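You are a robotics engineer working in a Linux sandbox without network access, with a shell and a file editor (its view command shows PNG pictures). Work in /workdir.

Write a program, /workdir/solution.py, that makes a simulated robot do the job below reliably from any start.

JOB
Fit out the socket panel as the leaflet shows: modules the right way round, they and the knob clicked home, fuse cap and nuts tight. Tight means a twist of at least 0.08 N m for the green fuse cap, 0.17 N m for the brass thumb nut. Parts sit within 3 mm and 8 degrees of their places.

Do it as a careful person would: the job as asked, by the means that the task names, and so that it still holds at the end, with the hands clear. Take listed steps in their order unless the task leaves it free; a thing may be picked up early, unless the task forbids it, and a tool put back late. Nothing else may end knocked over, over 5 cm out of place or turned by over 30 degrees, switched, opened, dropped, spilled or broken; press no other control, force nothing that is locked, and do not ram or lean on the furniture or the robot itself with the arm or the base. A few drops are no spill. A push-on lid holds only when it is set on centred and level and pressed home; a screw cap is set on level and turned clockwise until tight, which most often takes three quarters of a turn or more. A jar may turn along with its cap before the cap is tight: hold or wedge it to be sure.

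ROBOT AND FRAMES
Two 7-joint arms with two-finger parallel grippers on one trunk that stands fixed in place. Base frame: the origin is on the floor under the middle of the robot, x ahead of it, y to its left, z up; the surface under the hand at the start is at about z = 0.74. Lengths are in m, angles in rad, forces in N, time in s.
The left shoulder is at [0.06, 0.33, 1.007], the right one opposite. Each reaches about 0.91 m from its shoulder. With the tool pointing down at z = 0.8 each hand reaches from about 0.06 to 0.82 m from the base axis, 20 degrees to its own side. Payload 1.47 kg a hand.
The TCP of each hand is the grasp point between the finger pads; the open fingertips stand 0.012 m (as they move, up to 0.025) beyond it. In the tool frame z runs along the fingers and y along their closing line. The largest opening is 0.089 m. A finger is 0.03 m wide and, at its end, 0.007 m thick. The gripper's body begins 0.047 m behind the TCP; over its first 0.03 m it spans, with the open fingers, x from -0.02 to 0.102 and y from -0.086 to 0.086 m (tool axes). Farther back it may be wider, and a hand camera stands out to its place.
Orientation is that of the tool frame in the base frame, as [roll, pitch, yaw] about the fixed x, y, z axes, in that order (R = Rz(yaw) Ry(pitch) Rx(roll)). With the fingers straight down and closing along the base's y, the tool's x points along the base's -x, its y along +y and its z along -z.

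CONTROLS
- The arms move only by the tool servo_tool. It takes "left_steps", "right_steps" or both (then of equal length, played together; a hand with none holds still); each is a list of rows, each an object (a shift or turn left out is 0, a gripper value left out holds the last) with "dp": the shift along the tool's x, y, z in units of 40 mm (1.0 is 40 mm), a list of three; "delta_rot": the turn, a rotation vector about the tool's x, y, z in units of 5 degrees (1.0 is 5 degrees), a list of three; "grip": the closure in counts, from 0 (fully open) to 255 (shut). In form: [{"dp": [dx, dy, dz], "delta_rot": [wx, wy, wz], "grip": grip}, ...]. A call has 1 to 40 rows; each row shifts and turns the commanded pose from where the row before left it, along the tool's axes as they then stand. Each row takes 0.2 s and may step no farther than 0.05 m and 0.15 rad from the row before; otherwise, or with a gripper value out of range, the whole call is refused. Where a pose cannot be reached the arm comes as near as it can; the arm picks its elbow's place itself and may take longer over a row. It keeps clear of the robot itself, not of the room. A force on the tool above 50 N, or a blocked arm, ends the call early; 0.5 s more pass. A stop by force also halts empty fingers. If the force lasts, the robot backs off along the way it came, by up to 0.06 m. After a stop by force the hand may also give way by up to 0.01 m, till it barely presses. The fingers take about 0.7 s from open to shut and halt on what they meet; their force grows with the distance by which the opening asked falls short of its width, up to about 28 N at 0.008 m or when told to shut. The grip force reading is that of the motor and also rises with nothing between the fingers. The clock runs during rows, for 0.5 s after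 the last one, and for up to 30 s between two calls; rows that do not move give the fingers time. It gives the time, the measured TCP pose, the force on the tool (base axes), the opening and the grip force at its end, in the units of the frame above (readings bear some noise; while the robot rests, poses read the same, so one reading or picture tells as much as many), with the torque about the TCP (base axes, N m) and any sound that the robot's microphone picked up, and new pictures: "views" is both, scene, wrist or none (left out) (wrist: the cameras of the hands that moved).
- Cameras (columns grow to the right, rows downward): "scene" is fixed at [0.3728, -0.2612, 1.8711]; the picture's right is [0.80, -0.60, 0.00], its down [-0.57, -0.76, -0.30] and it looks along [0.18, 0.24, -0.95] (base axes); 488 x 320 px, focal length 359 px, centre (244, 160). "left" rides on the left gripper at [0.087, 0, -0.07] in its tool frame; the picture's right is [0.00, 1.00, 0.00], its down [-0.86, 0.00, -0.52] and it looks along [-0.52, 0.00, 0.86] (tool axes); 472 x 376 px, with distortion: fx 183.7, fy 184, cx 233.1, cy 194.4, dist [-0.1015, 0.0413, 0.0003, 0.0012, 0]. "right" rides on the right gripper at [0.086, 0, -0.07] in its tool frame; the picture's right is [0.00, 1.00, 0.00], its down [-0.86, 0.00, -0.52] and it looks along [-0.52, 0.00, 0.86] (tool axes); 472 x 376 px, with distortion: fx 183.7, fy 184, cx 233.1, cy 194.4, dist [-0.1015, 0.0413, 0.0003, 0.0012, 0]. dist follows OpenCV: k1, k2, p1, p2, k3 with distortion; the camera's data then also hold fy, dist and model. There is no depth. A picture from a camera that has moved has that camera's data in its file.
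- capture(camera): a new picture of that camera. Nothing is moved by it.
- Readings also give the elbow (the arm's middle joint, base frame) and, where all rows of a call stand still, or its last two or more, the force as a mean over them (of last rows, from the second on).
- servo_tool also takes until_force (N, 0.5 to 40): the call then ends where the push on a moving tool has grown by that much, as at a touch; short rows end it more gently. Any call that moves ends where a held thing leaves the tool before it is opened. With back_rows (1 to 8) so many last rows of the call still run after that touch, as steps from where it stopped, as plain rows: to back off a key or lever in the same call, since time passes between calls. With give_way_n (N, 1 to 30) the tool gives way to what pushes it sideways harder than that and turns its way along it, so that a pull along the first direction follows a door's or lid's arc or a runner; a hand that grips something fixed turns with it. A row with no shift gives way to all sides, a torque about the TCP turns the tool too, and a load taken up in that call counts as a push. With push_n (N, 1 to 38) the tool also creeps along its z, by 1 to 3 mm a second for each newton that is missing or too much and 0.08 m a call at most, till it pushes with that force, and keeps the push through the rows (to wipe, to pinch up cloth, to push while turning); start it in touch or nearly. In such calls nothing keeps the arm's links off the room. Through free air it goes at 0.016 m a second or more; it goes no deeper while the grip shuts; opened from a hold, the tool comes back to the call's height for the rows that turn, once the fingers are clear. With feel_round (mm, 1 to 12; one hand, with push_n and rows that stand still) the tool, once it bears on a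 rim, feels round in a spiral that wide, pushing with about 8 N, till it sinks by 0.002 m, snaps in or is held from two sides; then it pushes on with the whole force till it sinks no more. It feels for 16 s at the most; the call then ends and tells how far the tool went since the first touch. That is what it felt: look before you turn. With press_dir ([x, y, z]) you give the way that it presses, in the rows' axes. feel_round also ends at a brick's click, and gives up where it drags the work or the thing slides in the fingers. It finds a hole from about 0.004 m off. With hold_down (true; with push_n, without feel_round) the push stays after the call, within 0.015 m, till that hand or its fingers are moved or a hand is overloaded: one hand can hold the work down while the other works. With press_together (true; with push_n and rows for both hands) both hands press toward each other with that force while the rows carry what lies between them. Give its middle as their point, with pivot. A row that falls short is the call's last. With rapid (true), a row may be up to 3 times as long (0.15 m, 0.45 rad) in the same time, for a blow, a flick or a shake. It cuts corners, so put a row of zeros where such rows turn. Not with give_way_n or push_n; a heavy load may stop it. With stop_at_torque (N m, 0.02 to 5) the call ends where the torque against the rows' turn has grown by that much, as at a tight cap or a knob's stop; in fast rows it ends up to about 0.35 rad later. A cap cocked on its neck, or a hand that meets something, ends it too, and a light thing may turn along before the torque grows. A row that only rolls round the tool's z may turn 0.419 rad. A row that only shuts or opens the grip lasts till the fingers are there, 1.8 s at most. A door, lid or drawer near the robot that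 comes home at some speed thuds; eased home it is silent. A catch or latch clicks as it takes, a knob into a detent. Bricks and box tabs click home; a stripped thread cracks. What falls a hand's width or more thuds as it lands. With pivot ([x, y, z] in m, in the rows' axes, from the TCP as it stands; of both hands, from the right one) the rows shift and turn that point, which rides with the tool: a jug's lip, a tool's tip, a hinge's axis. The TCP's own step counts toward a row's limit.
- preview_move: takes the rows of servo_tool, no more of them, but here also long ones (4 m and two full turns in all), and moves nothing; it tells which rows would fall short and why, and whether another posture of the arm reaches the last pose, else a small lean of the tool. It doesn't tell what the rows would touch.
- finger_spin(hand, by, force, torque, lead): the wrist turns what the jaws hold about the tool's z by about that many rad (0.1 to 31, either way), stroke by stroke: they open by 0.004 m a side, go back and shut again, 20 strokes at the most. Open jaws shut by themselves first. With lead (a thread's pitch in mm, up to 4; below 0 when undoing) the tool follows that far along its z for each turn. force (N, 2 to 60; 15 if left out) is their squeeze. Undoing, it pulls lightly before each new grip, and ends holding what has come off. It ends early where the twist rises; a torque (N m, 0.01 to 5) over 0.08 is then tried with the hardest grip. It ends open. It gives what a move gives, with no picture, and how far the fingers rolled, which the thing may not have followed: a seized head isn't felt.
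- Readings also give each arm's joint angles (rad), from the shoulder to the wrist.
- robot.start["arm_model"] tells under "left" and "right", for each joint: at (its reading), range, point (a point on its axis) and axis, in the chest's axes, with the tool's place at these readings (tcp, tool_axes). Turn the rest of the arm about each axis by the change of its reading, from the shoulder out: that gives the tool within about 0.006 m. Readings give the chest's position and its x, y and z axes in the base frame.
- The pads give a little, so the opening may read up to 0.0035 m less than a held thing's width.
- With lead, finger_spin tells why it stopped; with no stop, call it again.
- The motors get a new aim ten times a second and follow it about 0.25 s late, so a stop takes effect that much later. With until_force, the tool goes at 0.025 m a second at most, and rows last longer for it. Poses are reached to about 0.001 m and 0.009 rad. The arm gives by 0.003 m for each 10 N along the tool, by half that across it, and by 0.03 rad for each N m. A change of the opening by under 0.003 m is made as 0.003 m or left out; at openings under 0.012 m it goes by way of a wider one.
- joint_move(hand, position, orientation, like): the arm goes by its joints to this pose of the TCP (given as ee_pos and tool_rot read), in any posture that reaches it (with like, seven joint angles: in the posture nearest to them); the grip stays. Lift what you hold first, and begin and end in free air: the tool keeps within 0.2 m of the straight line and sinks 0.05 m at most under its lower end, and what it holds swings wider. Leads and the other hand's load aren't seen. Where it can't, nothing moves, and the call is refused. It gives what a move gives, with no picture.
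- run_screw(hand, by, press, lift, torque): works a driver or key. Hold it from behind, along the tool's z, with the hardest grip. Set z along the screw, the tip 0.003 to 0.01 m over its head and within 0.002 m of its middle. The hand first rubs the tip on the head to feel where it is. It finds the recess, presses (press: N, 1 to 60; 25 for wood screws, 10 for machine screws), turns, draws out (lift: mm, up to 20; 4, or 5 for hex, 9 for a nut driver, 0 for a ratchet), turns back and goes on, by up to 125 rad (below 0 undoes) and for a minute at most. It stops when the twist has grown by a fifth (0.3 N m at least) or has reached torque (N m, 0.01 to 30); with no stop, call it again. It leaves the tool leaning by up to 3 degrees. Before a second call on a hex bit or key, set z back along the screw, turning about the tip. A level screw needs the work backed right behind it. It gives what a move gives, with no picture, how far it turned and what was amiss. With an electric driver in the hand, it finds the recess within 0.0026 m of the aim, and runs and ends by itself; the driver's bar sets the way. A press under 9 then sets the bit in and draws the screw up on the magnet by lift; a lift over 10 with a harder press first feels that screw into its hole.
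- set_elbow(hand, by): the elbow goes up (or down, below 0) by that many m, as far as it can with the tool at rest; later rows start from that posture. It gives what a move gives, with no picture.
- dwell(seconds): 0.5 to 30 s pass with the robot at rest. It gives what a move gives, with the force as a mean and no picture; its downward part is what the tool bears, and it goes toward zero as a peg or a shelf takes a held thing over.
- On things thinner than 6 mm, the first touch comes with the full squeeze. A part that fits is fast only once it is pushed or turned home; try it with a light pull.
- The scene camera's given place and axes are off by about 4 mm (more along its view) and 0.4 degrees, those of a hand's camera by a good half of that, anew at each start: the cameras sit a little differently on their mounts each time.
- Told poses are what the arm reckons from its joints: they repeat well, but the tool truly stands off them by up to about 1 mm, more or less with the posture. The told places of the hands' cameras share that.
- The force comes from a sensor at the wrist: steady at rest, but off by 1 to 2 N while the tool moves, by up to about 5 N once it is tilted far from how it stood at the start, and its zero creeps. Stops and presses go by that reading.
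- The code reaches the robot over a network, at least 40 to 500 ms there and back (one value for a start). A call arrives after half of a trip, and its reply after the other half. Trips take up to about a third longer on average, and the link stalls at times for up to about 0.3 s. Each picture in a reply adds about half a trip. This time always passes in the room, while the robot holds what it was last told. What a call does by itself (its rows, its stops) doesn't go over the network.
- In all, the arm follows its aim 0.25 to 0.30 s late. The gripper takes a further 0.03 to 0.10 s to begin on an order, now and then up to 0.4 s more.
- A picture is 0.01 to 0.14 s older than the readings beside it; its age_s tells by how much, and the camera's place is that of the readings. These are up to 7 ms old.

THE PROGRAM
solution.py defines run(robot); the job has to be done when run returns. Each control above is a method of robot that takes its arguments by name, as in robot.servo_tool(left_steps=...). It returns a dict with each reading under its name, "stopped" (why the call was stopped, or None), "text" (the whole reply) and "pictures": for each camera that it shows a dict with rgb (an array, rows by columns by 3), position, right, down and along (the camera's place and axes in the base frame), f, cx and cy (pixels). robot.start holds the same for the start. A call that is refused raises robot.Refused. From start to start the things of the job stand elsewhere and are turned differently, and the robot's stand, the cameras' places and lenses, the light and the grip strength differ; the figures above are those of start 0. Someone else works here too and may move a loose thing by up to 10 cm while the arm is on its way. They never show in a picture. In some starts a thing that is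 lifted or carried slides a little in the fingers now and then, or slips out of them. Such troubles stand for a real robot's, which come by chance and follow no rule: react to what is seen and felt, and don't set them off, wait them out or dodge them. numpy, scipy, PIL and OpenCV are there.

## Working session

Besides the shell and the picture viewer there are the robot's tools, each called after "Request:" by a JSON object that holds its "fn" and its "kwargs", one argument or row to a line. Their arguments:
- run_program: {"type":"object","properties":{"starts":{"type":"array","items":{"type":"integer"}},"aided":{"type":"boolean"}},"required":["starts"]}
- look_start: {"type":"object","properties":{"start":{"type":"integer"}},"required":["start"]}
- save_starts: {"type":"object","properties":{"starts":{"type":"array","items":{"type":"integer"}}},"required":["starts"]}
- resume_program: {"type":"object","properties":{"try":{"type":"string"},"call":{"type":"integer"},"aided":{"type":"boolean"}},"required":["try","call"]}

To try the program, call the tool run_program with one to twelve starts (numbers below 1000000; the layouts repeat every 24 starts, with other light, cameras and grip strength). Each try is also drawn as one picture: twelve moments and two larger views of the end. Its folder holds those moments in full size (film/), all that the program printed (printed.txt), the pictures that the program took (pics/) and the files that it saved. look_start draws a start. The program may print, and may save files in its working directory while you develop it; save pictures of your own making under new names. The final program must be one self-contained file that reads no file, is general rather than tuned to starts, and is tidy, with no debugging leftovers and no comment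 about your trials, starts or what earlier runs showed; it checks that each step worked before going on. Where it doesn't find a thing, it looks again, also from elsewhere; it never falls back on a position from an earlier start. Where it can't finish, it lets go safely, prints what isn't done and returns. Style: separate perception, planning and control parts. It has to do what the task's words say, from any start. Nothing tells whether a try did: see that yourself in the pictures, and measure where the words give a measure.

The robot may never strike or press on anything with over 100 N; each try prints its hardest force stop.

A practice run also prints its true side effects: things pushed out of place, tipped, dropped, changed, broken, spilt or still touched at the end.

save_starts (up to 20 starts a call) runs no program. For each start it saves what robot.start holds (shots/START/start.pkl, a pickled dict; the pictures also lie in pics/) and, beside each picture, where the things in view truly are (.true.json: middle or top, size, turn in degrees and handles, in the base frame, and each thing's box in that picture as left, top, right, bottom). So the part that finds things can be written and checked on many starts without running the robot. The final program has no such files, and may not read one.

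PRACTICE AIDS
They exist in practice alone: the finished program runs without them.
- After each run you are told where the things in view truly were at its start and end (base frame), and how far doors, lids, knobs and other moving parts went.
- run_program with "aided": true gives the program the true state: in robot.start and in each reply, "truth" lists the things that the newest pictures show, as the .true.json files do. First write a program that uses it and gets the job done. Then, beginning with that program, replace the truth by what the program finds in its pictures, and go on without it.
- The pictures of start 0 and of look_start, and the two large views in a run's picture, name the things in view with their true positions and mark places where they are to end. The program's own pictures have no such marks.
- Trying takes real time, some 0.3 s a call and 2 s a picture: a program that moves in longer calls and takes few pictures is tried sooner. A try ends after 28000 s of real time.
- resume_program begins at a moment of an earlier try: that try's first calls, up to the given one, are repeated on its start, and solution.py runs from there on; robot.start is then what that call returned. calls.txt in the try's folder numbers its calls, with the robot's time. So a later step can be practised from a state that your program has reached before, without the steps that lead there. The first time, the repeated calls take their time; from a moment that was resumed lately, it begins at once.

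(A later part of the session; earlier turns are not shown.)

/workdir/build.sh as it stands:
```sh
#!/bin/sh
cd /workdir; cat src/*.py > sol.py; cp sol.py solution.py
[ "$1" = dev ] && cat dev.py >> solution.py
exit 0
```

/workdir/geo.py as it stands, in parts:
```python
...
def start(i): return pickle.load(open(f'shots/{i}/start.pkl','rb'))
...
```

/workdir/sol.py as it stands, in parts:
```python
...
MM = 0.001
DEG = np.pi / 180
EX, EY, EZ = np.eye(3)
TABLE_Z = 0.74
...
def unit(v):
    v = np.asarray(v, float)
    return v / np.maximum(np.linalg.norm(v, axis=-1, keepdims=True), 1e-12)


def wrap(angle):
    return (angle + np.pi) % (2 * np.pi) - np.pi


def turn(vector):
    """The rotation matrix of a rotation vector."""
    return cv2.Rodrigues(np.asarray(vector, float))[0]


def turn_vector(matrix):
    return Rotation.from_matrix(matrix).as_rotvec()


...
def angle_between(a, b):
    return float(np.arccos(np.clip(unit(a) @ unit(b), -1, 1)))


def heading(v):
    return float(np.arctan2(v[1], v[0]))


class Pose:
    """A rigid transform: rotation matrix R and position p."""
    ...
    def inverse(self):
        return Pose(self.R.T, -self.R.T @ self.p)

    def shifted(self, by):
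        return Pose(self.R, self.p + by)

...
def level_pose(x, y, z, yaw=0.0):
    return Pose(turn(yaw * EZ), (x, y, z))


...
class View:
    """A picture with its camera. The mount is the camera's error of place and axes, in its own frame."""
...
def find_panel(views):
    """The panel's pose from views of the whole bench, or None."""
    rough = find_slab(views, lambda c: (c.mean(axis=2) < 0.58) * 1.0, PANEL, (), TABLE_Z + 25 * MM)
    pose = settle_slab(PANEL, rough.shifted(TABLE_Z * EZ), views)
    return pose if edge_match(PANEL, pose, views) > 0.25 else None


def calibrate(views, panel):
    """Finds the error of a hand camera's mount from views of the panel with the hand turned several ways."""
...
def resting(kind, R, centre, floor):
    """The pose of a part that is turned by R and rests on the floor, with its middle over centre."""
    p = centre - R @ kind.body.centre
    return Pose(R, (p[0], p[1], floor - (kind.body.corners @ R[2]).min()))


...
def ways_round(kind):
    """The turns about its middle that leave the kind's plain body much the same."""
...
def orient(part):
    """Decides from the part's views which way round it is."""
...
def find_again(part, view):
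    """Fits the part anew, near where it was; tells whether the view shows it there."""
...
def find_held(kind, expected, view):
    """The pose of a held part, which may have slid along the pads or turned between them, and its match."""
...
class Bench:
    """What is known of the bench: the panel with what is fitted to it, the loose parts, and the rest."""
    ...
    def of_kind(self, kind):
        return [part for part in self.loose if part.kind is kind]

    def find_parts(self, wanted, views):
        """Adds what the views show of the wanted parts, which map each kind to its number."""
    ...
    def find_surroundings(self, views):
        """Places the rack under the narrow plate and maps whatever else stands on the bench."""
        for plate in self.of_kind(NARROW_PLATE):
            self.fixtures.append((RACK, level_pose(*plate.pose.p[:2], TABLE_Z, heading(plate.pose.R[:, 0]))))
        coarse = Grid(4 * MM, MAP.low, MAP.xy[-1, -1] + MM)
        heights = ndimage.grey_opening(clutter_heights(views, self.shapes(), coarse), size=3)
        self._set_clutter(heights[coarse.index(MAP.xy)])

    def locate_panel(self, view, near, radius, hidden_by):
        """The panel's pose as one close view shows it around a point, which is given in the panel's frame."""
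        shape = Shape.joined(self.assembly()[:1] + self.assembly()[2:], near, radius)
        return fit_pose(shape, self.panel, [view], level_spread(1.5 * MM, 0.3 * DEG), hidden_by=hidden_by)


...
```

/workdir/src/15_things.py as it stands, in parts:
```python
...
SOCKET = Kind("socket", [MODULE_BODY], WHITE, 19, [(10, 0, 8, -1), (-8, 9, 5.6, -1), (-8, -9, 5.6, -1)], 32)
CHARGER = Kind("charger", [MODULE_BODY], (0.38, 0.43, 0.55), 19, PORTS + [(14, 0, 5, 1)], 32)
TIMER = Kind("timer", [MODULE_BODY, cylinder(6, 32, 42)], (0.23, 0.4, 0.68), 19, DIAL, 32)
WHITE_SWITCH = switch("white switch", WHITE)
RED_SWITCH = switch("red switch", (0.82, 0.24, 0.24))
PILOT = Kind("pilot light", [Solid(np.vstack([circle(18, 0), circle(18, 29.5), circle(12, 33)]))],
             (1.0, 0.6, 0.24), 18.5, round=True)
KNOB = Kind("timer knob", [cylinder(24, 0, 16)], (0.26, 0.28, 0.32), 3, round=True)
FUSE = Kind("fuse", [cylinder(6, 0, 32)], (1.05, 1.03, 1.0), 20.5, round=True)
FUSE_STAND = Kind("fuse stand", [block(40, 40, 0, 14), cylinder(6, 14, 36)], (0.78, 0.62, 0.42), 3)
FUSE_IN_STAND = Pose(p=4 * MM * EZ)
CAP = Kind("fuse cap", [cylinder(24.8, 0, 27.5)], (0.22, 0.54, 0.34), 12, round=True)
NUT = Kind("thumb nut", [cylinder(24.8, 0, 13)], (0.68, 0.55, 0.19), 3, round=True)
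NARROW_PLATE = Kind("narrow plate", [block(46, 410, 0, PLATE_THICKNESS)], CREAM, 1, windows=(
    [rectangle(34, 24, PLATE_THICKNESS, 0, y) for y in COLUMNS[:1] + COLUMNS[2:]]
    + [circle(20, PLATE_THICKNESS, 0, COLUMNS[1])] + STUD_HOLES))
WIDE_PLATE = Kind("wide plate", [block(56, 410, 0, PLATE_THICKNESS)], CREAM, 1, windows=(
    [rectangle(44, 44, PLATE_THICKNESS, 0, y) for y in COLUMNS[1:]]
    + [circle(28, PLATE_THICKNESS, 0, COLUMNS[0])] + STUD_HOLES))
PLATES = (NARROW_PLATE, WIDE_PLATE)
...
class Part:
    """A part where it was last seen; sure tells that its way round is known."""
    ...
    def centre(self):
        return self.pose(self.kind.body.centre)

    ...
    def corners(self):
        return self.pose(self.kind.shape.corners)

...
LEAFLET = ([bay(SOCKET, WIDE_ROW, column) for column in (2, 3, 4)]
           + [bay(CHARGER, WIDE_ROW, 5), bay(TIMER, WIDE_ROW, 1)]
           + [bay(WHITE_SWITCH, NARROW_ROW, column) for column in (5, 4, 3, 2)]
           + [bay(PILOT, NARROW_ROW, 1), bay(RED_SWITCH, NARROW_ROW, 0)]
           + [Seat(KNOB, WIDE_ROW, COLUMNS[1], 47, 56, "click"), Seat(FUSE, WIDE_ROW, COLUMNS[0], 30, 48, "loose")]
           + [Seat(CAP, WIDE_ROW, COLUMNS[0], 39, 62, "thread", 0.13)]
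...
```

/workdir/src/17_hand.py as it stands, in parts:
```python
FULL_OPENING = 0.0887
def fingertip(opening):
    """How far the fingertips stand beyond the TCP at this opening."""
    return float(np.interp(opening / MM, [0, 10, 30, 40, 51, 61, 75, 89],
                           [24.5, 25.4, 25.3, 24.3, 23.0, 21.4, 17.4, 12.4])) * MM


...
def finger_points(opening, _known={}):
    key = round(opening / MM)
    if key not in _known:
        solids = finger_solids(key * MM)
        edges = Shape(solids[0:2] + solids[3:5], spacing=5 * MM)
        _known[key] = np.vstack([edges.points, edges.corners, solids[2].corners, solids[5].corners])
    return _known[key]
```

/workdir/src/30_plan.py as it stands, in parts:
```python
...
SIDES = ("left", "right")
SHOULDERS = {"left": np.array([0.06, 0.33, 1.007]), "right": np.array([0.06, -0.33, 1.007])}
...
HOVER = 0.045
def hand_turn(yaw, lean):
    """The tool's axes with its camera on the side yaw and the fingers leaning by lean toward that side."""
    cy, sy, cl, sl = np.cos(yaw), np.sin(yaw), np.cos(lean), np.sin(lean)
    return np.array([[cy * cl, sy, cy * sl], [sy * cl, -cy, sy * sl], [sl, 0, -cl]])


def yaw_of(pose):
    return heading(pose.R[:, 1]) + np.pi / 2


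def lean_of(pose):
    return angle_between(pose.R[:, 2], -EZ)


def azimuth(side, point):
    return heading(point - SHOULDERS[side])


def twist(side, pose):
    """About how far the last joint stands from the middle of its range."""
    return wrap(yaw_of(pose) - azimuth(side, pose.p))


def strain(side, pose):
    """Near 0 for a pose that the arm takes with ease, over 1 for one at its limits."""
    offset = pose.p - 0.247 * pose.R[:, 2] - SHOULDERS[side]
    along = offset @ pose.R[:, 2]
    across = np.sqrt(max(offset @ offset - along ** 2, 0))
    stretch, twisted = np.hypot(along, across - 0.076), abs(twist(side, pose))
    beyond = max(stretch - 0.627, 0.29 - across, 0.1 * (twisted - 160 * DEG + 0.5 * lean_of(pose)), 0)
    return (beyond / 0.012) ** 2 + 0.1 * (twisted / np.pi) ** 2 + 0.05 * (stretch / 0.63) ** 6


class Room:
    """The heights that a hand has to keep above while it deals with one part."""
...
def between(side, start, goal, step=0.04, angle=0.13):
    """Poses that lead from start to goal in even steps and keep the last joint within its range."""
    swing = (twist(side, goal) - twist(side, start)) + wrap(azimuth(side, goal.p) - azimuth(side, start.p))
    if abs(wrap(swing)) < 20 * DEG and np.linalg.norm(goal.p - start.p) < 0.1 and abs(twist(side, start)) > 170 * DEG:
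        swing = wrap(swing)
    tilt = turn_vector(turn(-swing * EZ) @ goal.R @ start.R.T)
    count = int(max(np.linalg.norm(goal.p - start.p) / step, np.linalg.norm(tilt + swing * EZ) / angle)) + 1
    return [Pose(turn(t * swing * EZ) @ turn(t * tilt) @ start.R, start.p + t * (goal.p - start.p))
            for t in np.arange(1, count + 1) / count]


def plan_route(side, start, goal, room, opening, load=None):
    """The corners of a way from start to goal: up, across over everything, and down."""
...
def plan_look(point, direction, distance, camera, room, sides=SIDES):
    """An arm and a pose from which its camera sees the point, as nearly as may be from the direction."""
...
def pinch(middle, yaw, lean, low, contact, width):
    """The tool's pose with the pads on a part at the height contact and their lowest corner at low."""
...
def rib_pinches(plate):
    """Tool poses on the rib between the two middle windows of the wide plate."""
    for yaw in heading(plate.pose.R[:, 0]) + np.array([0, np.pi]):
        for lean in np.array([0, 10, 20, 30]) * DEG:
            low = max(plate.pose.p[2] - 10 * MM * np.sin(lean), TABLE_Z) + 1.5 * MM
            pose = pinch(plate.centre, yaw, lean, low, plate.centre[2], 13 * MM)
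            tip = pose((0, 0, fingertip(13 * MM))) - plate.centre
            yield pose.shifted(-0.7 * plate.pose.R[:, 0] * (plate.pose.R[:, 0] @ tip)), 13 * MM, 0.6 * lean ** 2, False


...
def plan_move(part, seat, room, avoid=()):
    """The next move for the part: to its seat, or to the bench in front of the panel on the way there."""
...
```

```bash
cd /workdir && python - <<'E'
s=open('src/30_plan.py').read()
s=s.replace('''    offset = pose.p - 0.247 * pose.R[:, 2] - SHOULDERS[side]
''','''    offset = pose.p - 0.247 * pose.R[:, 2] - SHOULDERS[side]  # of the wrist
''')
s=s.replace('''    beyond = max(stretch - 0.627, 0.29 - across, 0.1 * (twisted - 160 * DEG + 0.5 * lean_of(pose)), 0)
    return (beyond / 0.012) ** 2 + 0.1 * (twisted / np.pi) ** 2 + 0.05 * (stretch / 0.63) ** 6
''','''    beyond = max(stretch - 0.627, 0.5 * (0.29 - across), 0.3 * (0.25 - offset[0]),
                 0.1 * (twisted - 160 * DEG + 0.5 * lean_of(pose)), 0)
    return (beyond / 0.012) ** 2 + 0.1 * (twisted / np.pi) ** 2 + 0.05 * (stretch / 0.63) ** 6 + max(0.4 - across, 0)
''')
s=s.replace('''            low = max(plate.pose.p[2] - 10 * MM * np.sin(lean), TABLE_Z) + 1.5 * MM
            pose = pinch(plate.centre, yaw, lean, low, plate.centre[2], 13 * MM)
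            tip = pose((0, 0, fingertip(13 * MM))) - plate.centre
            yield pose.shifted(-0.7 * plate.pose.R[:, 0] * (plate.pose.R[:, 0] @ tip)), 13 * MM, 0.6 * lean ** 2, False
''','''            pose = pinch(plate.centre, yaw, lean, plate.pose.p[2] + MM, plate.centre[2] + 2 * MM, 13 * MM)
            yield pose, 13 * MM, 0.6 * lean ** 2, False
''')
s=s.replace('''    if abs(wrap(swing)) < 20 * DEG and np.linalg.norm(goal.p - start.p) < 0.1 and abs(twist(side, start)) > 170 * DEG:
        swing = wrap(swing)
''','''    if abs(swing) > 345 * DEG:
        swing = wrap(swing)
''')
open('src/30_plan.py','w').write(s)
E
cat > src/40_control.py <<'E'


# ======================================================================================================
# Control
# ======================================================================================================

STILL = {"dp": [0, 0, 0]}


class Mishap(Exception):
    """Something has not gone as planned; the step may be tried again."""


class Arm:
    """One arm. aim is the pose that its rows have asked for, pose the one that it reads."""

    def __init__(self, robot, side):
        self.robot, self.side = robot, side
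        self.mount, self.camera = np.zeros(6), None
        self.parked, self.heard = False, ""
        self._read(robot.start)
        self.aim = self.pose
        self.start_view = self._view(robot.start)

    def _read(self, reply):
        angles, place = reply[self.side + "_tool_rot"], reply[self.side + "_ee_pos"]
        self.pose = Pose(Rotation.from_euler("xyz", angles).as_matrix(), place)
        self.opening = reply[self.side + "_gripper_width"]
        self.force = np.array(reply[self.side + "_ft_force"])
        self.heard += " " + str(reply.get("heard", ""))
        self.stopped, self.text = reply["stopped"], reply["text"]

    def _view(self, reply):
        view = View(reply["pictures"][self.side], self.mount, self.pose, self.opening)
        self.camera = self.pose.inverse() * view.pose
        return view

    def look(self):
        return self._view(self.robot.capture(camera=self.side))

    def rows(self, rows, **options):
        """Plays the rows; tells whether they ran to their end."""
        self.parked = False
        for first in range(0, len(rows), 40):
            self._read(self.robot.servo_tool(**{self.side + "_steps": rows[first:first + 40]}, **options))
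            if self.stopped:
                self.aim = self.pose
                return False
        return True

    def follow(self, corners, opening=None, step=0.04, rest=0, **options):
        """Moves through the poses; tells whether it came to the last one without a stop."""
        rows = []
        for corner in corners:
            for pose in between(self.side, self.aim, corner, step):
                change = self.aim.inverse() * pose
                rows.append({"dp": (change.p / 0.04).tolist(), "delta_rot": (turn_vector(change.R) / 5 / DEG).tolist()})
                self.aim = pose
        if opening is not None:
            rows[min(2, len(rows) - 1)]["grip"] = closure(opening)
        return self.rows(rows + [STILL] * rest, **options)

    def move(self, corners, **options):
        if not self.follow(corners, **options):
            raise Mishap(f"the {self.side} arm was stopped: {self.stopped}")

    def trim(self, goal, shift=0.5 * MM, angle=0.4 * DEG, tries=2):
        """Takes out what the arm stands off the goal."""
        for _ in range(tries):
            error = self.pose.inverse() * goal
            if np.linalg.norm(error.p) < shift and np.linalg.norm(turn_vector(error.R)) < angle:
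                return
            self.aim = self.pose
            self.move([goal], rest=1)
        if np.linalg.norm(self.pose.p - goal.p) > 4 * MM or angle_between(self.pose.R[:, 0], goal.R[:, 0]) > 3 * DEG:
            self.aim = self.pose
            raise Mishap(f"the {self.side} arm falls short of its goal")

    def feel_down(self, goal, force=4, step=4 * MM):
        """Goes to the goal unless it touches something first; tells whether it did touch."""
        if self.follow([goal], step=step, until_force=force):
            return False
        if "push" not in self.stopped and "force" not in self.stopped:
            raise Mishap(f"the {self.side} arm was stopped: {self.stopped}")
        return True

    def feel_in(self, force, radius):
        """Feels round on a rim until the held part sinks in."""
        down = self.pose.R.T @ -EZ
        self.rows([STILL] * 5, push_n=force, feel_round=radius, press_dir=down.round(4).tolist())
        self.aim = self.pose

    def set_opening(self, opening):
        self.rows([{"grip": closure(opening)}])

    def rise(self, by=HOVER):
        self.move([self.aim.shifted(by * EZ)], step=0.02)

    def spin(self, angle, lead, torque):
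        """Screws the held part on; tells whether the twist has risen to the torque."""
        self._read(self.robot.finger_spin(hand=self.side, by=angle, lead=lead, torque=torque))
        self.aim = self.pose
        return "rose to the torque" in self.text

    def take_posture(self, place):
        """Brings the hand to the place, pointing down, with the elbow up and the wrist's joints in mid range."""
        towards = azimuth(self.side, place)
        self.move([Pose(turn(wrap(towards - azimuth(self.side, self.aim.p)) * EZ) @ self.aim.R, place)])
        goal = Pose(hand_turn(towards, 0), place)
        like = [-towards if self.side == "left" else towards, 0, 0, 1.6, 0, 1.4, 0]
        self._read(self.robot.joint_move(hand=self.side, position=place.tolist(), like=like,
                                         orientation=Rotation.from_matrix(goal.R).as_euler("xyz").tolist()))
        self.aim = self.pose if self.stopped else goal


def closure(opening):
    return int(np.clip(round(255 * (1 - opening / FULL_OPENING)), 0, 255))
E
cat > src/50_job.py <<'E'


# ======================================================================================================
# The job
# ======================================================================================================

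PARTS = {SOCKET: 3, CHARGER: 1, TIMER: 1, WHITE_SWITCH: 4, RED_SWITCH: 1, PILOT: 1, KNOB: 1, FUSE_STAND: 1,
         CAP: 1, NARROW_PLATE: 1, WIDE_PLATE: 1, NUT: 4}

# For the left hand, in the panel's frame: the TCP's place and height, the hand's twist and its lean.
SURVEY = [(-0.12, 0.10, 0.90, 110, 0), (0.02, 0.07, 0.90, 10, 0), (0.04, 0.18, 0.90, -110, 0),
          (0.24, 0.39, 0.90, 0, 30), (0.06, 0.34, 0.90, 0, 30), (-0.12, 0.32, 0.90, 0, 15)]


class GivenUp(Exception):
    """A step cannot be done."""


class Job:
    def __init__(self, robot):
        self.robot = robot
        self.arms = {side: Arm(robot, side) for side in SIDES}
        self.wanted = dict(PARTS)
        self.bench = None
        self.done = []

    # ---- getting about

    def travel(self, arm, goal, room, opening=None, load=None):
        """Parks the other arm and brings this one to the goal. load holds the points of a held part."""
        for other in self.arms.values():
            if other is not arm:
                self.park(other, room)
        arm.move(plan_route(arm.side, arm.aim, goal, room, arm.opening, load), opening=opening, rest=1)

    def park(self, arm, room):
        if not arm.parked:
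            place = np.array([0.33, SHOULDERS[arm.side][1], 1.0])
            arm.move(plan_route(arm.side, arm.aim, Pose(hand_turn(0, 0), place), room, arm.opening))
            arm.parked = True

    # ---- looking

    def look_round(self, arm):
        """Views of this arm's half of the bench and of the panel."""
        room, views = Room(self.bench), []
        mirror = 1 if arm.side == "left" else -1
        for far, left, z, twisted, lean in SURVEY:
            place = np.r_[self.bench.panel((far, mirror * left, 0))[:2], z]
            yaw = azimuth(arm.side, place) + mirror * twisted * DEG
            self.travel(arm, Pose(hand_turn(yaw, lean * DEG), place), room, FULL_OPENING)
            views.append(arm.look())
        return views

    def survey(self):
        """Finds the panel, calibrates the hand cameras on it, and finds the parts."""
        views = [View(self.robot.start["pictures"]["scene"])] + [arm.start_view for arm in self.arms.values()]
        for arm in self.arms.values():
            arm.take_posture(np.array([0.42, 0.8 * SHOULDERS[arm.side][1], 1.04]))
        panel = find_panel(views) or find_panel(views + [arm.look() for arm in self.arms.values()])
        if panel is None:
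            raise GivenUp("the panel was not found")
        self.bench, views, panels = Bench(panel), [], []
        for arm in self.arms.values():
            own = self.look_round(arm)
            arm.mount, panel = calibrate(own, self.bench.panel)
            views += own
            panels.append(np.r_[panel.p, heading(panel.R[:, 0])])
        self.bench = Bench(level_pose(*np.mean(panels, axis=0)))
        self.bench.find_parts(self.wanted, views)
        self.bench.find_surroundings(views)

    def look_at(self, point, direction, distance):
        room = Room(self.bench)
        side, pose = plan_look(point, unit(direction), distance, self.arms["left"].camera, room)
        self.travel(self.arms[side], pose, room, FULL_OPENING)
        return self.arms[side].look()

    def search(self, kind, near):
        """Looks for parts of the kind: first around the point near, then all over the bench."""
        wanted, known = {kind: self.wanted[kind]}, len(self.bench.of_kind(kind))
        if near is not None:
            views = []
            for direction in ((-0.2, 0.3, 1), (0.2, -0.3, 1)):
                views.append(self.look_at(np.r_[near[:2], TABLE_Z], direction, 0.26))
                self.bench.find_parts(wanted, views)
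                if len(self.bench.of_kind(kind)) > known:
                    return
        views = [view for arm in self.arms.values() for view in self.look_round(arm)]
        self.bench.find_parts(wanted, views)

    def lose(self, part):
        """Forgets a part that is not where it was thought to be, and looks for it."""
        self.bench.loose.remove(part)
        self.search(part.kind, part.centre)

    def inspect(self, part):
        """Looks at the part from one side after another until its way round is known."""
        for _ in range(6):
            if part.sure:
                return
            face = part.pose.R[:, 2]
            if not part.kind.marks:
                direction = EZ + (0.7 * unit(SHOULDERS["left"] - part.centre) if abs(face[2]) > 0.5 else 0)
            elif face[2] < -0.5:
                break
            else:
                direction = 1.2 * EZ + face
            if not find_again(part, self.look_at(part.centre, direction, 0.16)):
                self.lose(part)
                raise Mishap(f"the {part.kind.name} is not where it was")
            orient(part)

    def look_in_hand(self, arm, part, grasp):
        """Sets the part's pose and the grasp's hold to what the camera shows; gives the view."""
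        view = arm.look()
        part.pose, match = find_held(part.kind, arm.pose * grasp.hold.inverse(), view)
        grasp.hold = part.pose.inverse() * arm.pose
        return view

    # ---- taking and putting down

    def pick(self, part, grasp, room):
        """Takes the part and lifts it. The fuse is taken from its stand, which stays."""
        arm = self.arms[grasp.side]
        self.travel(arm, (part.pose * grasp.hold).shifted(HOVER * EZ), room, grasp.opening)
        seen = self.bench.of_kind(FUSE_STAND)[0] if part not in self.bench.loose else part
        if not find_again(seen, arm.look()):
            self.lose(seen)
            raise Mishap(f"the {part.kind.name} is not where it was")
        if seen is not part:
            part.pose.p = seen.pose(FUSE_IN_STAND.p)
        goal = part.pose * grasp.hold
        above = goal.shifted((part.corners[:, 2].max() + 6 * MM - goal(finger_points(grasp.opening))[:, 2].min()) * EZ)
        arm.move([above], rest=1)
        arm.trim(above, MM, DEG, 1)
        if arm.feel_down(goal, 5):
            if arm.pose.p[2] - goal.p[2] > 3 * MM:
                raise Mishap(f"the fingers met something on their way to the {part.kind.name}")
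            arm.rise(MM)
        arm.set_opening(0)
        if abs(arm.opening - grasp.width) > (0.5 * grasp.width if grasp.askew else 3 * MM):
            arm.set_opening(max(grasp.opening, arm.opening + 4 * MM))
            raise Mishap(f"the fingers did not close on the {part.kind.name} as planned")
        grasp.hold, grasp.width = goal.inverse() * arm.pose, arm.opening
        grasp.hold = (part.pose.inverse() * goal).shifted(part.pose.R.T @ off_closing_line(arm.pose.p - goal.p, goal))
        self.held = part, grasp
        if seen is not part:
            self.bench.loose.remove(seen)
            self.bench.fixtures.append((FUSE_STAND.body, seen.pose))
            self.bench.loose.append(part)
            self.wanted[FUSE] = self.wanted.pop(FUSE_STAND)
        arm.rise(0.03)

    def carry(self, part, grasp, end, height, room):
        """Brings the held part to this height over its end pose and looks at it there."""
        arm = self.arms[grasp.side]
        load = grasp.hold.inverse()(part.kind.body.points[::3])
        self.travel(arm, end.shifted(height * EZ) * grasp.hold, room, load=load)
        if arm.opening < 0.5 * grasp.width:
            raise Mishap(f"the {part.kind.name} has slipped out")
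        return self.look_in_hand(arm, part, grasp)

    def let_go(self, grasp, gap):
        arm = self.arms[grasp.side]
        arm.set_opening(grasp.width + 2 * gap)
        self.held = None
        arm.rise()

    def set_down(self, part, grasp, end, room):
        """Puts the held part on the bench."""
        arm = self.arms[grasp.side]
        self.carry(part, grasp, end, 0.03, room)
        goal = end * grasp.hold
        arm.move([goal.shifted(8 * MM * EZ)])
        arm.feel_down(goal.shifted(-6 * MM * EZ), 3, 2 * MM)
        part.pose = resting(part.kind, end.R, (arm.pose * grasp.hold.inverse())(part.kind.body.centre), TABLE_Z)
        part.views, part.sure = [], part.kind in PLATES or len(ways_round(part.kind)) == 1
        self.let_go(grasp, 6 * MM)
        if grasp.askew:
            self.lose(part)

    # ---- fitting

    def offer(self, part, grasp, seat, end, room):
        """Lowers the held part into its seat until it bears; gives the tool's pose for the part fully home."""
        arm, entry = self.arms[grasp.side], (seat.rim - seat.foot) * MM
        in_panel = self.bench.panel.inverse() * end
        view = self.carry(part, grasp, end, entry + 0.016, room)
        panel = self.bench.locate_panel(view, seat.pose.p, 0.3 if part.kind in PLATES else 0.11,
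                                        [(part.kind.shape, part.pose)])
        home = panel * in_panel * grasp.hold
        above = home.shifted((entry + 4 * MM) * EZ)
        arm.move([above], step=0.01, rest=1)
        if part.kind in PLATES:
            arm.trim(above, 0.3 * MM, 0.1 * DEG, 4)
        else:
            arm.trim(above)
        arm.heard = ""
        arm.feel_down(home.shifted(-4 * MM * EZ), 4, 2 * MM)
        return home

    def fit(self, part, grasp, seat, end, room):
        """Brings the held part home in its seat and lets go of it."""
        arm = self.arms[grasp.side]
        home = self.offer(part, grasp, seat, end, room)

        def left_to_go():
            return arm.pose.p[2] - home.p[2]

        if seat.fastening == "thread":
            if part.kind is NUT or left_to_go() > 9 * MM:
                arm.feel_in(8, 3)
            self.held = None
            for _ in range(5):
                if arm.spin(25, 2 if part.kind is CAP else 1, seat.torque):
                    break
            if left_to_go() > 2.5 * MM:
                raise GivenUp(f"{seat} did not screw down")
            arm.rise()
            return
        if left_to_go() > (5.5 if seat.fastening == "click" else 2.5) * MM:
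            arm.feel_in(10, 4)
        if left_to_go() > (5.5 if seat.fastening == "click" else 2.5) * MM:
            raise Mishap(f"{seat} did not go in")
        if seat.fastening == "click" and "snap" not in arm.heard:
            arm.feel_down(arm.aim.shifted(-25 * MM * EZ), 38, MM)
            if "snap" not in arm.heard:
                raise GivenUp(f"{seat} did not click home")
        self.let_go(grasp, 3.5 * MM)

    def next_part(self, seat):
        """The loose part for the seat; the fuse is given as it stands in its stand."""
        kind = FUSE_STAND if seat.kind is FUSE and FUSE_STAND in self.wanted else seat.kind
        if not self.bench.of_kind(kind):
            self.search(kind, None)
        if not self.bench.of_kind(kind):
            raise Mishap(f"the {seat.kind.name} was not found")
        target = self.bench.panel(seat.pose.p)
        part = min(self.bench.of_kind(kind), key=lambda p: (bool(p.views), np.linalg.norm(p.centre - target)))
        return Part(FUSE, part.pose * FUSE_IN_STAND, sure=True) if kind is FUSE_STAND else part

    def recover(self):
        for arm in self.arms.values():
            if not arm.parked:
                arm.aim = arm.pose
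                arm.rise(0.03)
        if self.held:
            part, grasp = self.held
            arm = self.arms[grasp.side]
            part.pose = arm.pose * grasp.hold.inverse()
            if arm.opening < 0.5 * grasp.width:
                self.held = None
                self.lose(part)
            else:
                raise GivenUp("holding")

    def fill(self, seat):
        """Does one step of the leaflet."""
        self.held, avoid = None, []
        for _ in range(10):
            try:
                part = self.next_part(seat)
                self.inspect(part)
                room = Room(self.bench, part if part in self.bench.loose else self.bench.of_kind(FUSE_STAND)[0])
                move = plan_move(part, seat, room, avoid)
                if move is None:
                    raise GivenUp(f"the {part.kind.name} is out of reach")
                avoid.append(part.pose * move.grasp.hold)
                self.pick(part, move.grasp, room)
                avoid.pop()
                if not move.seats:
                    self.set_down(part, move.grasp, move.end, room)
                    continue
                self.fit(part, move.grasp, seat, move.end, room)
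            except Mishap as mishap:
                print(f"Trying again: {mishap}.")
                self.recover()
                continue
            self.bench.loose.remove(part)
            self.bench.fitted.append((seat.kind, seat.pose))
            self.wanted[seat.kind] -= 1
            self.done.append(seat)
            return
        raise GivenUp(f"{seat} could not be fitted")

    def finish(self):
        if self.bench:
            for arm in self.arms.values():
                self.park(arm, Room(self.bench))


def off_closing_line(shift, tool):
    return shift - tool.R[:, 1] * (tool.R[:, 1] @ shift)


def run(robot):
    job = Job(robot)
    try:
        job.survey()
        for seat in LEAFLET:
            job.fill(seat)
    except (GivenUp, Mishap) as reason:
        print(f"Stopping: {reason}.")
    job.finish()
    for seat in LEAFLET:
        if seat not in job.done:
            print(f"Not done: {seat}.")
E
cat > dev.py <<'E'


# ---------------- development hooks ----------------
import time as _time, pickle as _pickle, traceback as _tb, builtins as _bi
np.set_printoptions(precision=1,suppress=True,linewidth=200)
_L=open('log.txt','w');_S=dict(n=0,clock=0,truth=[],views=0,t0=_time.time(),elbow=9,job=None)
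def log(*a): _bi.print('[%d %.0fs]'%(_S['n'],_S['clock']),*a,file=_L,flush=True)
def print(*a): _bi.print('[%d]'%_S['n'],*a);log('PRINT',*a)
def fp(q): return '(%.1f %.1f %.1f tw%.0f ln%.0f)'%(*(q.p*1000),yaw_of(q)/DEG,np.arcsin(np.clip(q.R[2,0],-1,1))/DEG)
def dp(a,b): return 'd%s r%s'%((a.p-b.p)*1000,(turn_vector(a.R@b.R.T)/DEG).round(2).tolist())
class _Robot:
    def __init__(s,r): s._r=r;s.start=r.start;s.Refused=r.Refused
    def __getattr__(s,name):
        def call(**k):
            o=getattr(s._r,name)(**k);_S['n']+=1;_S['clock']=o.get('clock',_S['clock'])
            if o.get('truth'): _S['truth']=o['truth']
            if 'right_elbow' in o and o['right_elbow'][0]>.12: _S['elbow']=min(_S['elbow'],o['right_elbow'][1])
            side=k.get('hand') or k.get('camera') or ('left' if 'left_steps' in k else 'right')
            ex=[l for l in o['text'].split('\n') if l and not l.startswith(('left_','right_','chest','clock','left joints','right joints'))]
            if name!='capture':
                log('   ',name[:5],side[0],len(k.get(side+'_steps',[])),{a:b for a,b in k.items() if 'steps' not in a and a not in('hand','like','orientation','position')} or '','p',np.array(o[side+'_ee_pos'])*1000,'F',np.array(o[side+'_ft_force']),'w%.1f'%(o[side+'_gripper_width']*1000),'q',np.round(np.degrees(o[side+'_joint angles'])).astype(int),ex or '')
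            return o
        return call
def _wrap(owner,name,after=None,before=None):
    f=owner[name] if isinstance(owner,dict) else getattr(owner,name)
    def g(*a,**k):
        c=before(*a,**k) if before else None
        r=f(*a,**k)
        if after: after(r,c,*a,**k)
        return r
    if isinstance(owner,dict): owner[name]=g
    else: setattr(owner,name,g)
def _true(c):
    T=[t for t in _S['truth'] if np.linalg.norm(np.array(t['centre'])-c)<.02]
    if not T: return ''
    t=min(T,key=lambda t:np.linalg.norm(np.array(t['centre'])-c));return 'TRUE-err %s yaw %s tilt %s foot %s'%((c-t['centre'])*1000,t['yaw'],t['tilt'],t['foot_top_z'][0])
def _save(r,c,arm):
    r.id=_S['views'];_S['views']+=1;job=_S['job'];log('  view',r.id,arm.side)
    _pickle.dump(dict(pic=dict(rgb=r.image.astype(np.uint8),position=r.told.p,right=r.told.R[:,0],down=r.told.R[:,1],along=r.told.R[:,2],f=r.focal[0],fy=r.focal[1],cx=r.middle[0]+.5,cy=r.middle[1]+.5,dist=r.dist),p=r.tool.p,R=r.tool.R,w=r.opening,mount=arm.mount,cam=arm.side,truth=_S['truth'],
        panel=job.bench and (job.bench.panel.R,job.bench.panel.p),loose=job.bench and [(p.kind.name,p.pose.R,p.pose.p) for p in job.bench.loose],done=len(job.done)),open('v%03d.pkl'%r.id,'wb'))
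_wrap(Arm,'look',_save)
_wrap(Job,'__init__',lambda r,c,s,robot:_S.update(job=s))
_wrap(Job,'fill',before=lambda s,seat:log('=====',seat,'real %.0f'%(_time.time()-_S['t0'])))
_wrap(Job,'survey',lambda r,c,s:log('SURVEY',s.bench.panel.p*1000,[(a.mount[:3]*1000,a.mount[3:]/DEG) for a in s.arms.values()],len(s.bench.loose),[(p.kind.name,'%.2f'%p.match+('' if p.sure else 'u')+('' if p.upright else 'L'),int(p.centre[0]*100),int(p.centre[1]*100)) for p in s.bench.loose]))
_wrap(Job,'search',lambda r,c,s,kind,near:log('SEARCHED',kind.name,[('%.2f'%p.match,p.centre*1000) for p in s.bench.of_kind(kind)]))
G=globals()
_wrap(G,'plan_move',lambda m,c,part,*a:m and log('PLAN',m.grasp.side,fp(part.pose*m.grasp.hold),'w%.0f/%.0f'%(m.grasp.width*1000,m.grasp.opening*1000),'askew' if m.grasp.askew else '','->',fp(m.end*m.grasp.hold),'SEATS' if m.seats else 'relay','%.2f'%m.cost))
_wrap(G,'find_again',lambda r,c,part,view:log('AGAIN',r,'%.2f'%part.match,dp(part.pose,c),_true(part.pose(part.kind.shape.centre))),lambda part,view:part.pose)
_wrap(G,'orient',lambda r,c,part:_S['job'].bench and part in _S['job'].bench.loose and log('ORIENT',part.sure,part.pose.R[:,2],part.pose.R[:,0]))
_wrap(G,'find_held',lambda r,c,kind,e,view:log('HELD %.2f'%r[1],'tool d',view.tool.R.T@(r[0](kind.body.centre)-e(kind.body.centre))*1000,'r',view.tool.R.T@turn_vector(r[0].R@e.R.T)/DEG,_true(r[0](kind.shape.centre))))
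_wrap(Bench,'locate_panel',lambda r,c,s,view,near,*a:log('PANEL',(r(near)-s.panel(near))*1000,'%.2f'%(turn_vector(r.R@s.panel.R.T)[2]/DEG)))
_wrap(Arm,'trim',lambda r,c,s,goal,*a,**k:log('TRIM',c,'->',dp(s.pose,goal)),lambda s,goal,*a,**k:dp(s.pose,goal))
_wrap(Job,'offer',lambda r,c,s,part,grasp,*a:log('OFFERED',dp(s.arms[grasp.side].pose,r)))
_run=run
def run(robot):
    try: _run(_Robot(robot))
    except Exception: print(_tb.format_exc()[-900:])
    _bi.print('done',len(_S['job'].done),'calls',_S['n'],'views',_S['views'],'clock',_S['clock'],'real %.0f'%(_time.time()-_S['t0']),'elbow y',_S['elbow'])
E
./build.sh dev; python -c "import sol"
```

```text
(no output)
```

Request:
{"fn": "run_program", "kwargs": {
  "starts": [0],
  "aided": true
}}

```text
start 0: the program ran to its end; ended at 234 s after 107 calls; force stops 0; side effects: panel charger is still touched; picture: runs/009_start0/film.png
truly, at the start (base frame, m): narrow cover plate middle [0.682, -0.01, 0.756], turned -90.0 degrees; wide cover plate middle [0.762, -0.01, 0.756], turned -90.0 degrees; white socket module middle [0.443, -0.286, 0.756], turned -91.0 degrees; white socket module middle [0.586, -0.395, 0.756], turned -94.0 degrees; white socket module middle [0.613, -0.328, 0.756], turned -126.0 degrees; grey charger module middle [0.624, -0.466, 0.756], turned -134.0 degrees; blue timer module middle [0.685, -0.307, 0.761], turned -82.0 degrees; white switch module middle [0.454, 0.239, 0.757], turned -102.0 degrees; white switch module middle [0.532, 0.363, 0.751], turned 172.0 degrees; white switch module middle [0.584, 0.215, 0.751], turned 62.0 degrees; white switch module middle [0.61, 0.349, 0.751], turned 48.0 degrees; red switch module middle [0.637, 0.28, 0.757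], turned -94.0 degrees; amber pilot light middle [0.388, 0.081, 0.749], turned 170.0 degrees; black timer knob middle [0.685, -0.397, 0.748], turned 81.0 degrees; green fuse cap middle [0.765, 0.337, 0.754], turned 122.0 degrees; brass thumb nut middle [0.779, -0.283, 0.746], turned 20.0 degrees
truly, at the end (base frame, m): narrow cover plate middle [0.682, -0.01, 0.756], turned -90.0 degrees; wide cover plate middle [0.762, -0.01, 0.756], turned -90.0 degrees; white socket module middle [0.596, -0.001, 0.77], turned -90.0 degrees; white socket module middle [0.596, -0.115, 0.77], turned -90.0 degrees; white socket module middle [0.596, -0.058, 0.77], turned -90.0 degrees; grey charger module middle [0.329, -0.331, 0.972], turned 180.0 degrees; blue timer module middle [0.685, -0.307, 0.761], turned -82.0 degrees; white switch module middle [0.454, 0.239, 0.757], turned -102.0 degrees; white switch module middle [0.532, 0.363, 0.751], turned 172.0 degrees; white switch module middle [0.584, 0.215, 0.751], turned 62.0 degrees; white switch module middle [0.61, 0.349, 0.751], turned 48.0 degrees; red switch module middle [0.637, 0.28, 0.757], turned -94.0 degrees; amber pilot light middle [0.388, 0.081, 0.749], turned 170.0 degrees; black timer knob middle [0.685, -0.397, 0.748], turned 81.0 degrees; green fuse cap middle [0.765, 0.337, 0.754], turned 122.0 degrees; brass thumb nut middle [0.779, -0.283, 0.746], turned 20.0 degrees
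[89] Trying again: the right arm was stopped: stopped in row 8 (right hand): the held thing left the tool; the commanded pose is now the measured one.
[105] Trying again: the charger at -142 mm in the wide row did not go in.
[106] Stopping: holding.
[107] Not done: the charger at -142 mm in the wide row.
[107] Not done: the timer at 86 mm in the wide row.
[107] Not done: the white switch at -142 mm in the narrow row.
[107] Not done: the white switch at -86 mm in the narrow row.
[107] Not done: the white switch at -28 mm in the narrow row.
[107] Not done: the white switch at 28 mm in the narrow row.
[107] Not done: the pilot light at 86 mm in the narrow row.
[107] Not done: the red switch at 142 mm in the narrow row.
[107] Not done: the timer knob at 86 mm in the wide row.
[107] Not done: the fuse at 142 mm in the wide row.
[107] Not done: the fuse cap at 142 mm in the wide row.
[107] Not done: the narrow plate at 0 mm in the narrow row.
[107] Not done: the wide plate at 0 mm in the wide row.
[107] Not done: the thumb nut at -190 mm in the narrow row.
[107] Not done: the thumb nut at -190 mm in the wide row.
[107] Not done: the thumb nut at 190 mm in the narrow row.
[107] Not done: the thumb nut at 190 mm in the wide row.
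done 3 calls 107 views 22 clock 233.4 real 188 elbow y -0.4381
```

```bash
cd /workdir; wc -l src/*.py dev.py; ls runs
```

```text
  182 src/10_head.py
  126 src/15_things.py
   47 src/17_hand.py
  187 src/20_view.py
   91 src/25_panel.py
  228 src/27_parts.py
   79 src/29_bench.py
  308 src/30_plan.py
  117 src/40_control.py
  308 src/50_job.py
   58 dev.py
 1731 total
002_start1
004_start1
005_start1
006_start1
007_start1
008_start0
008_start1
008_start3
008_start5
009_start0
```

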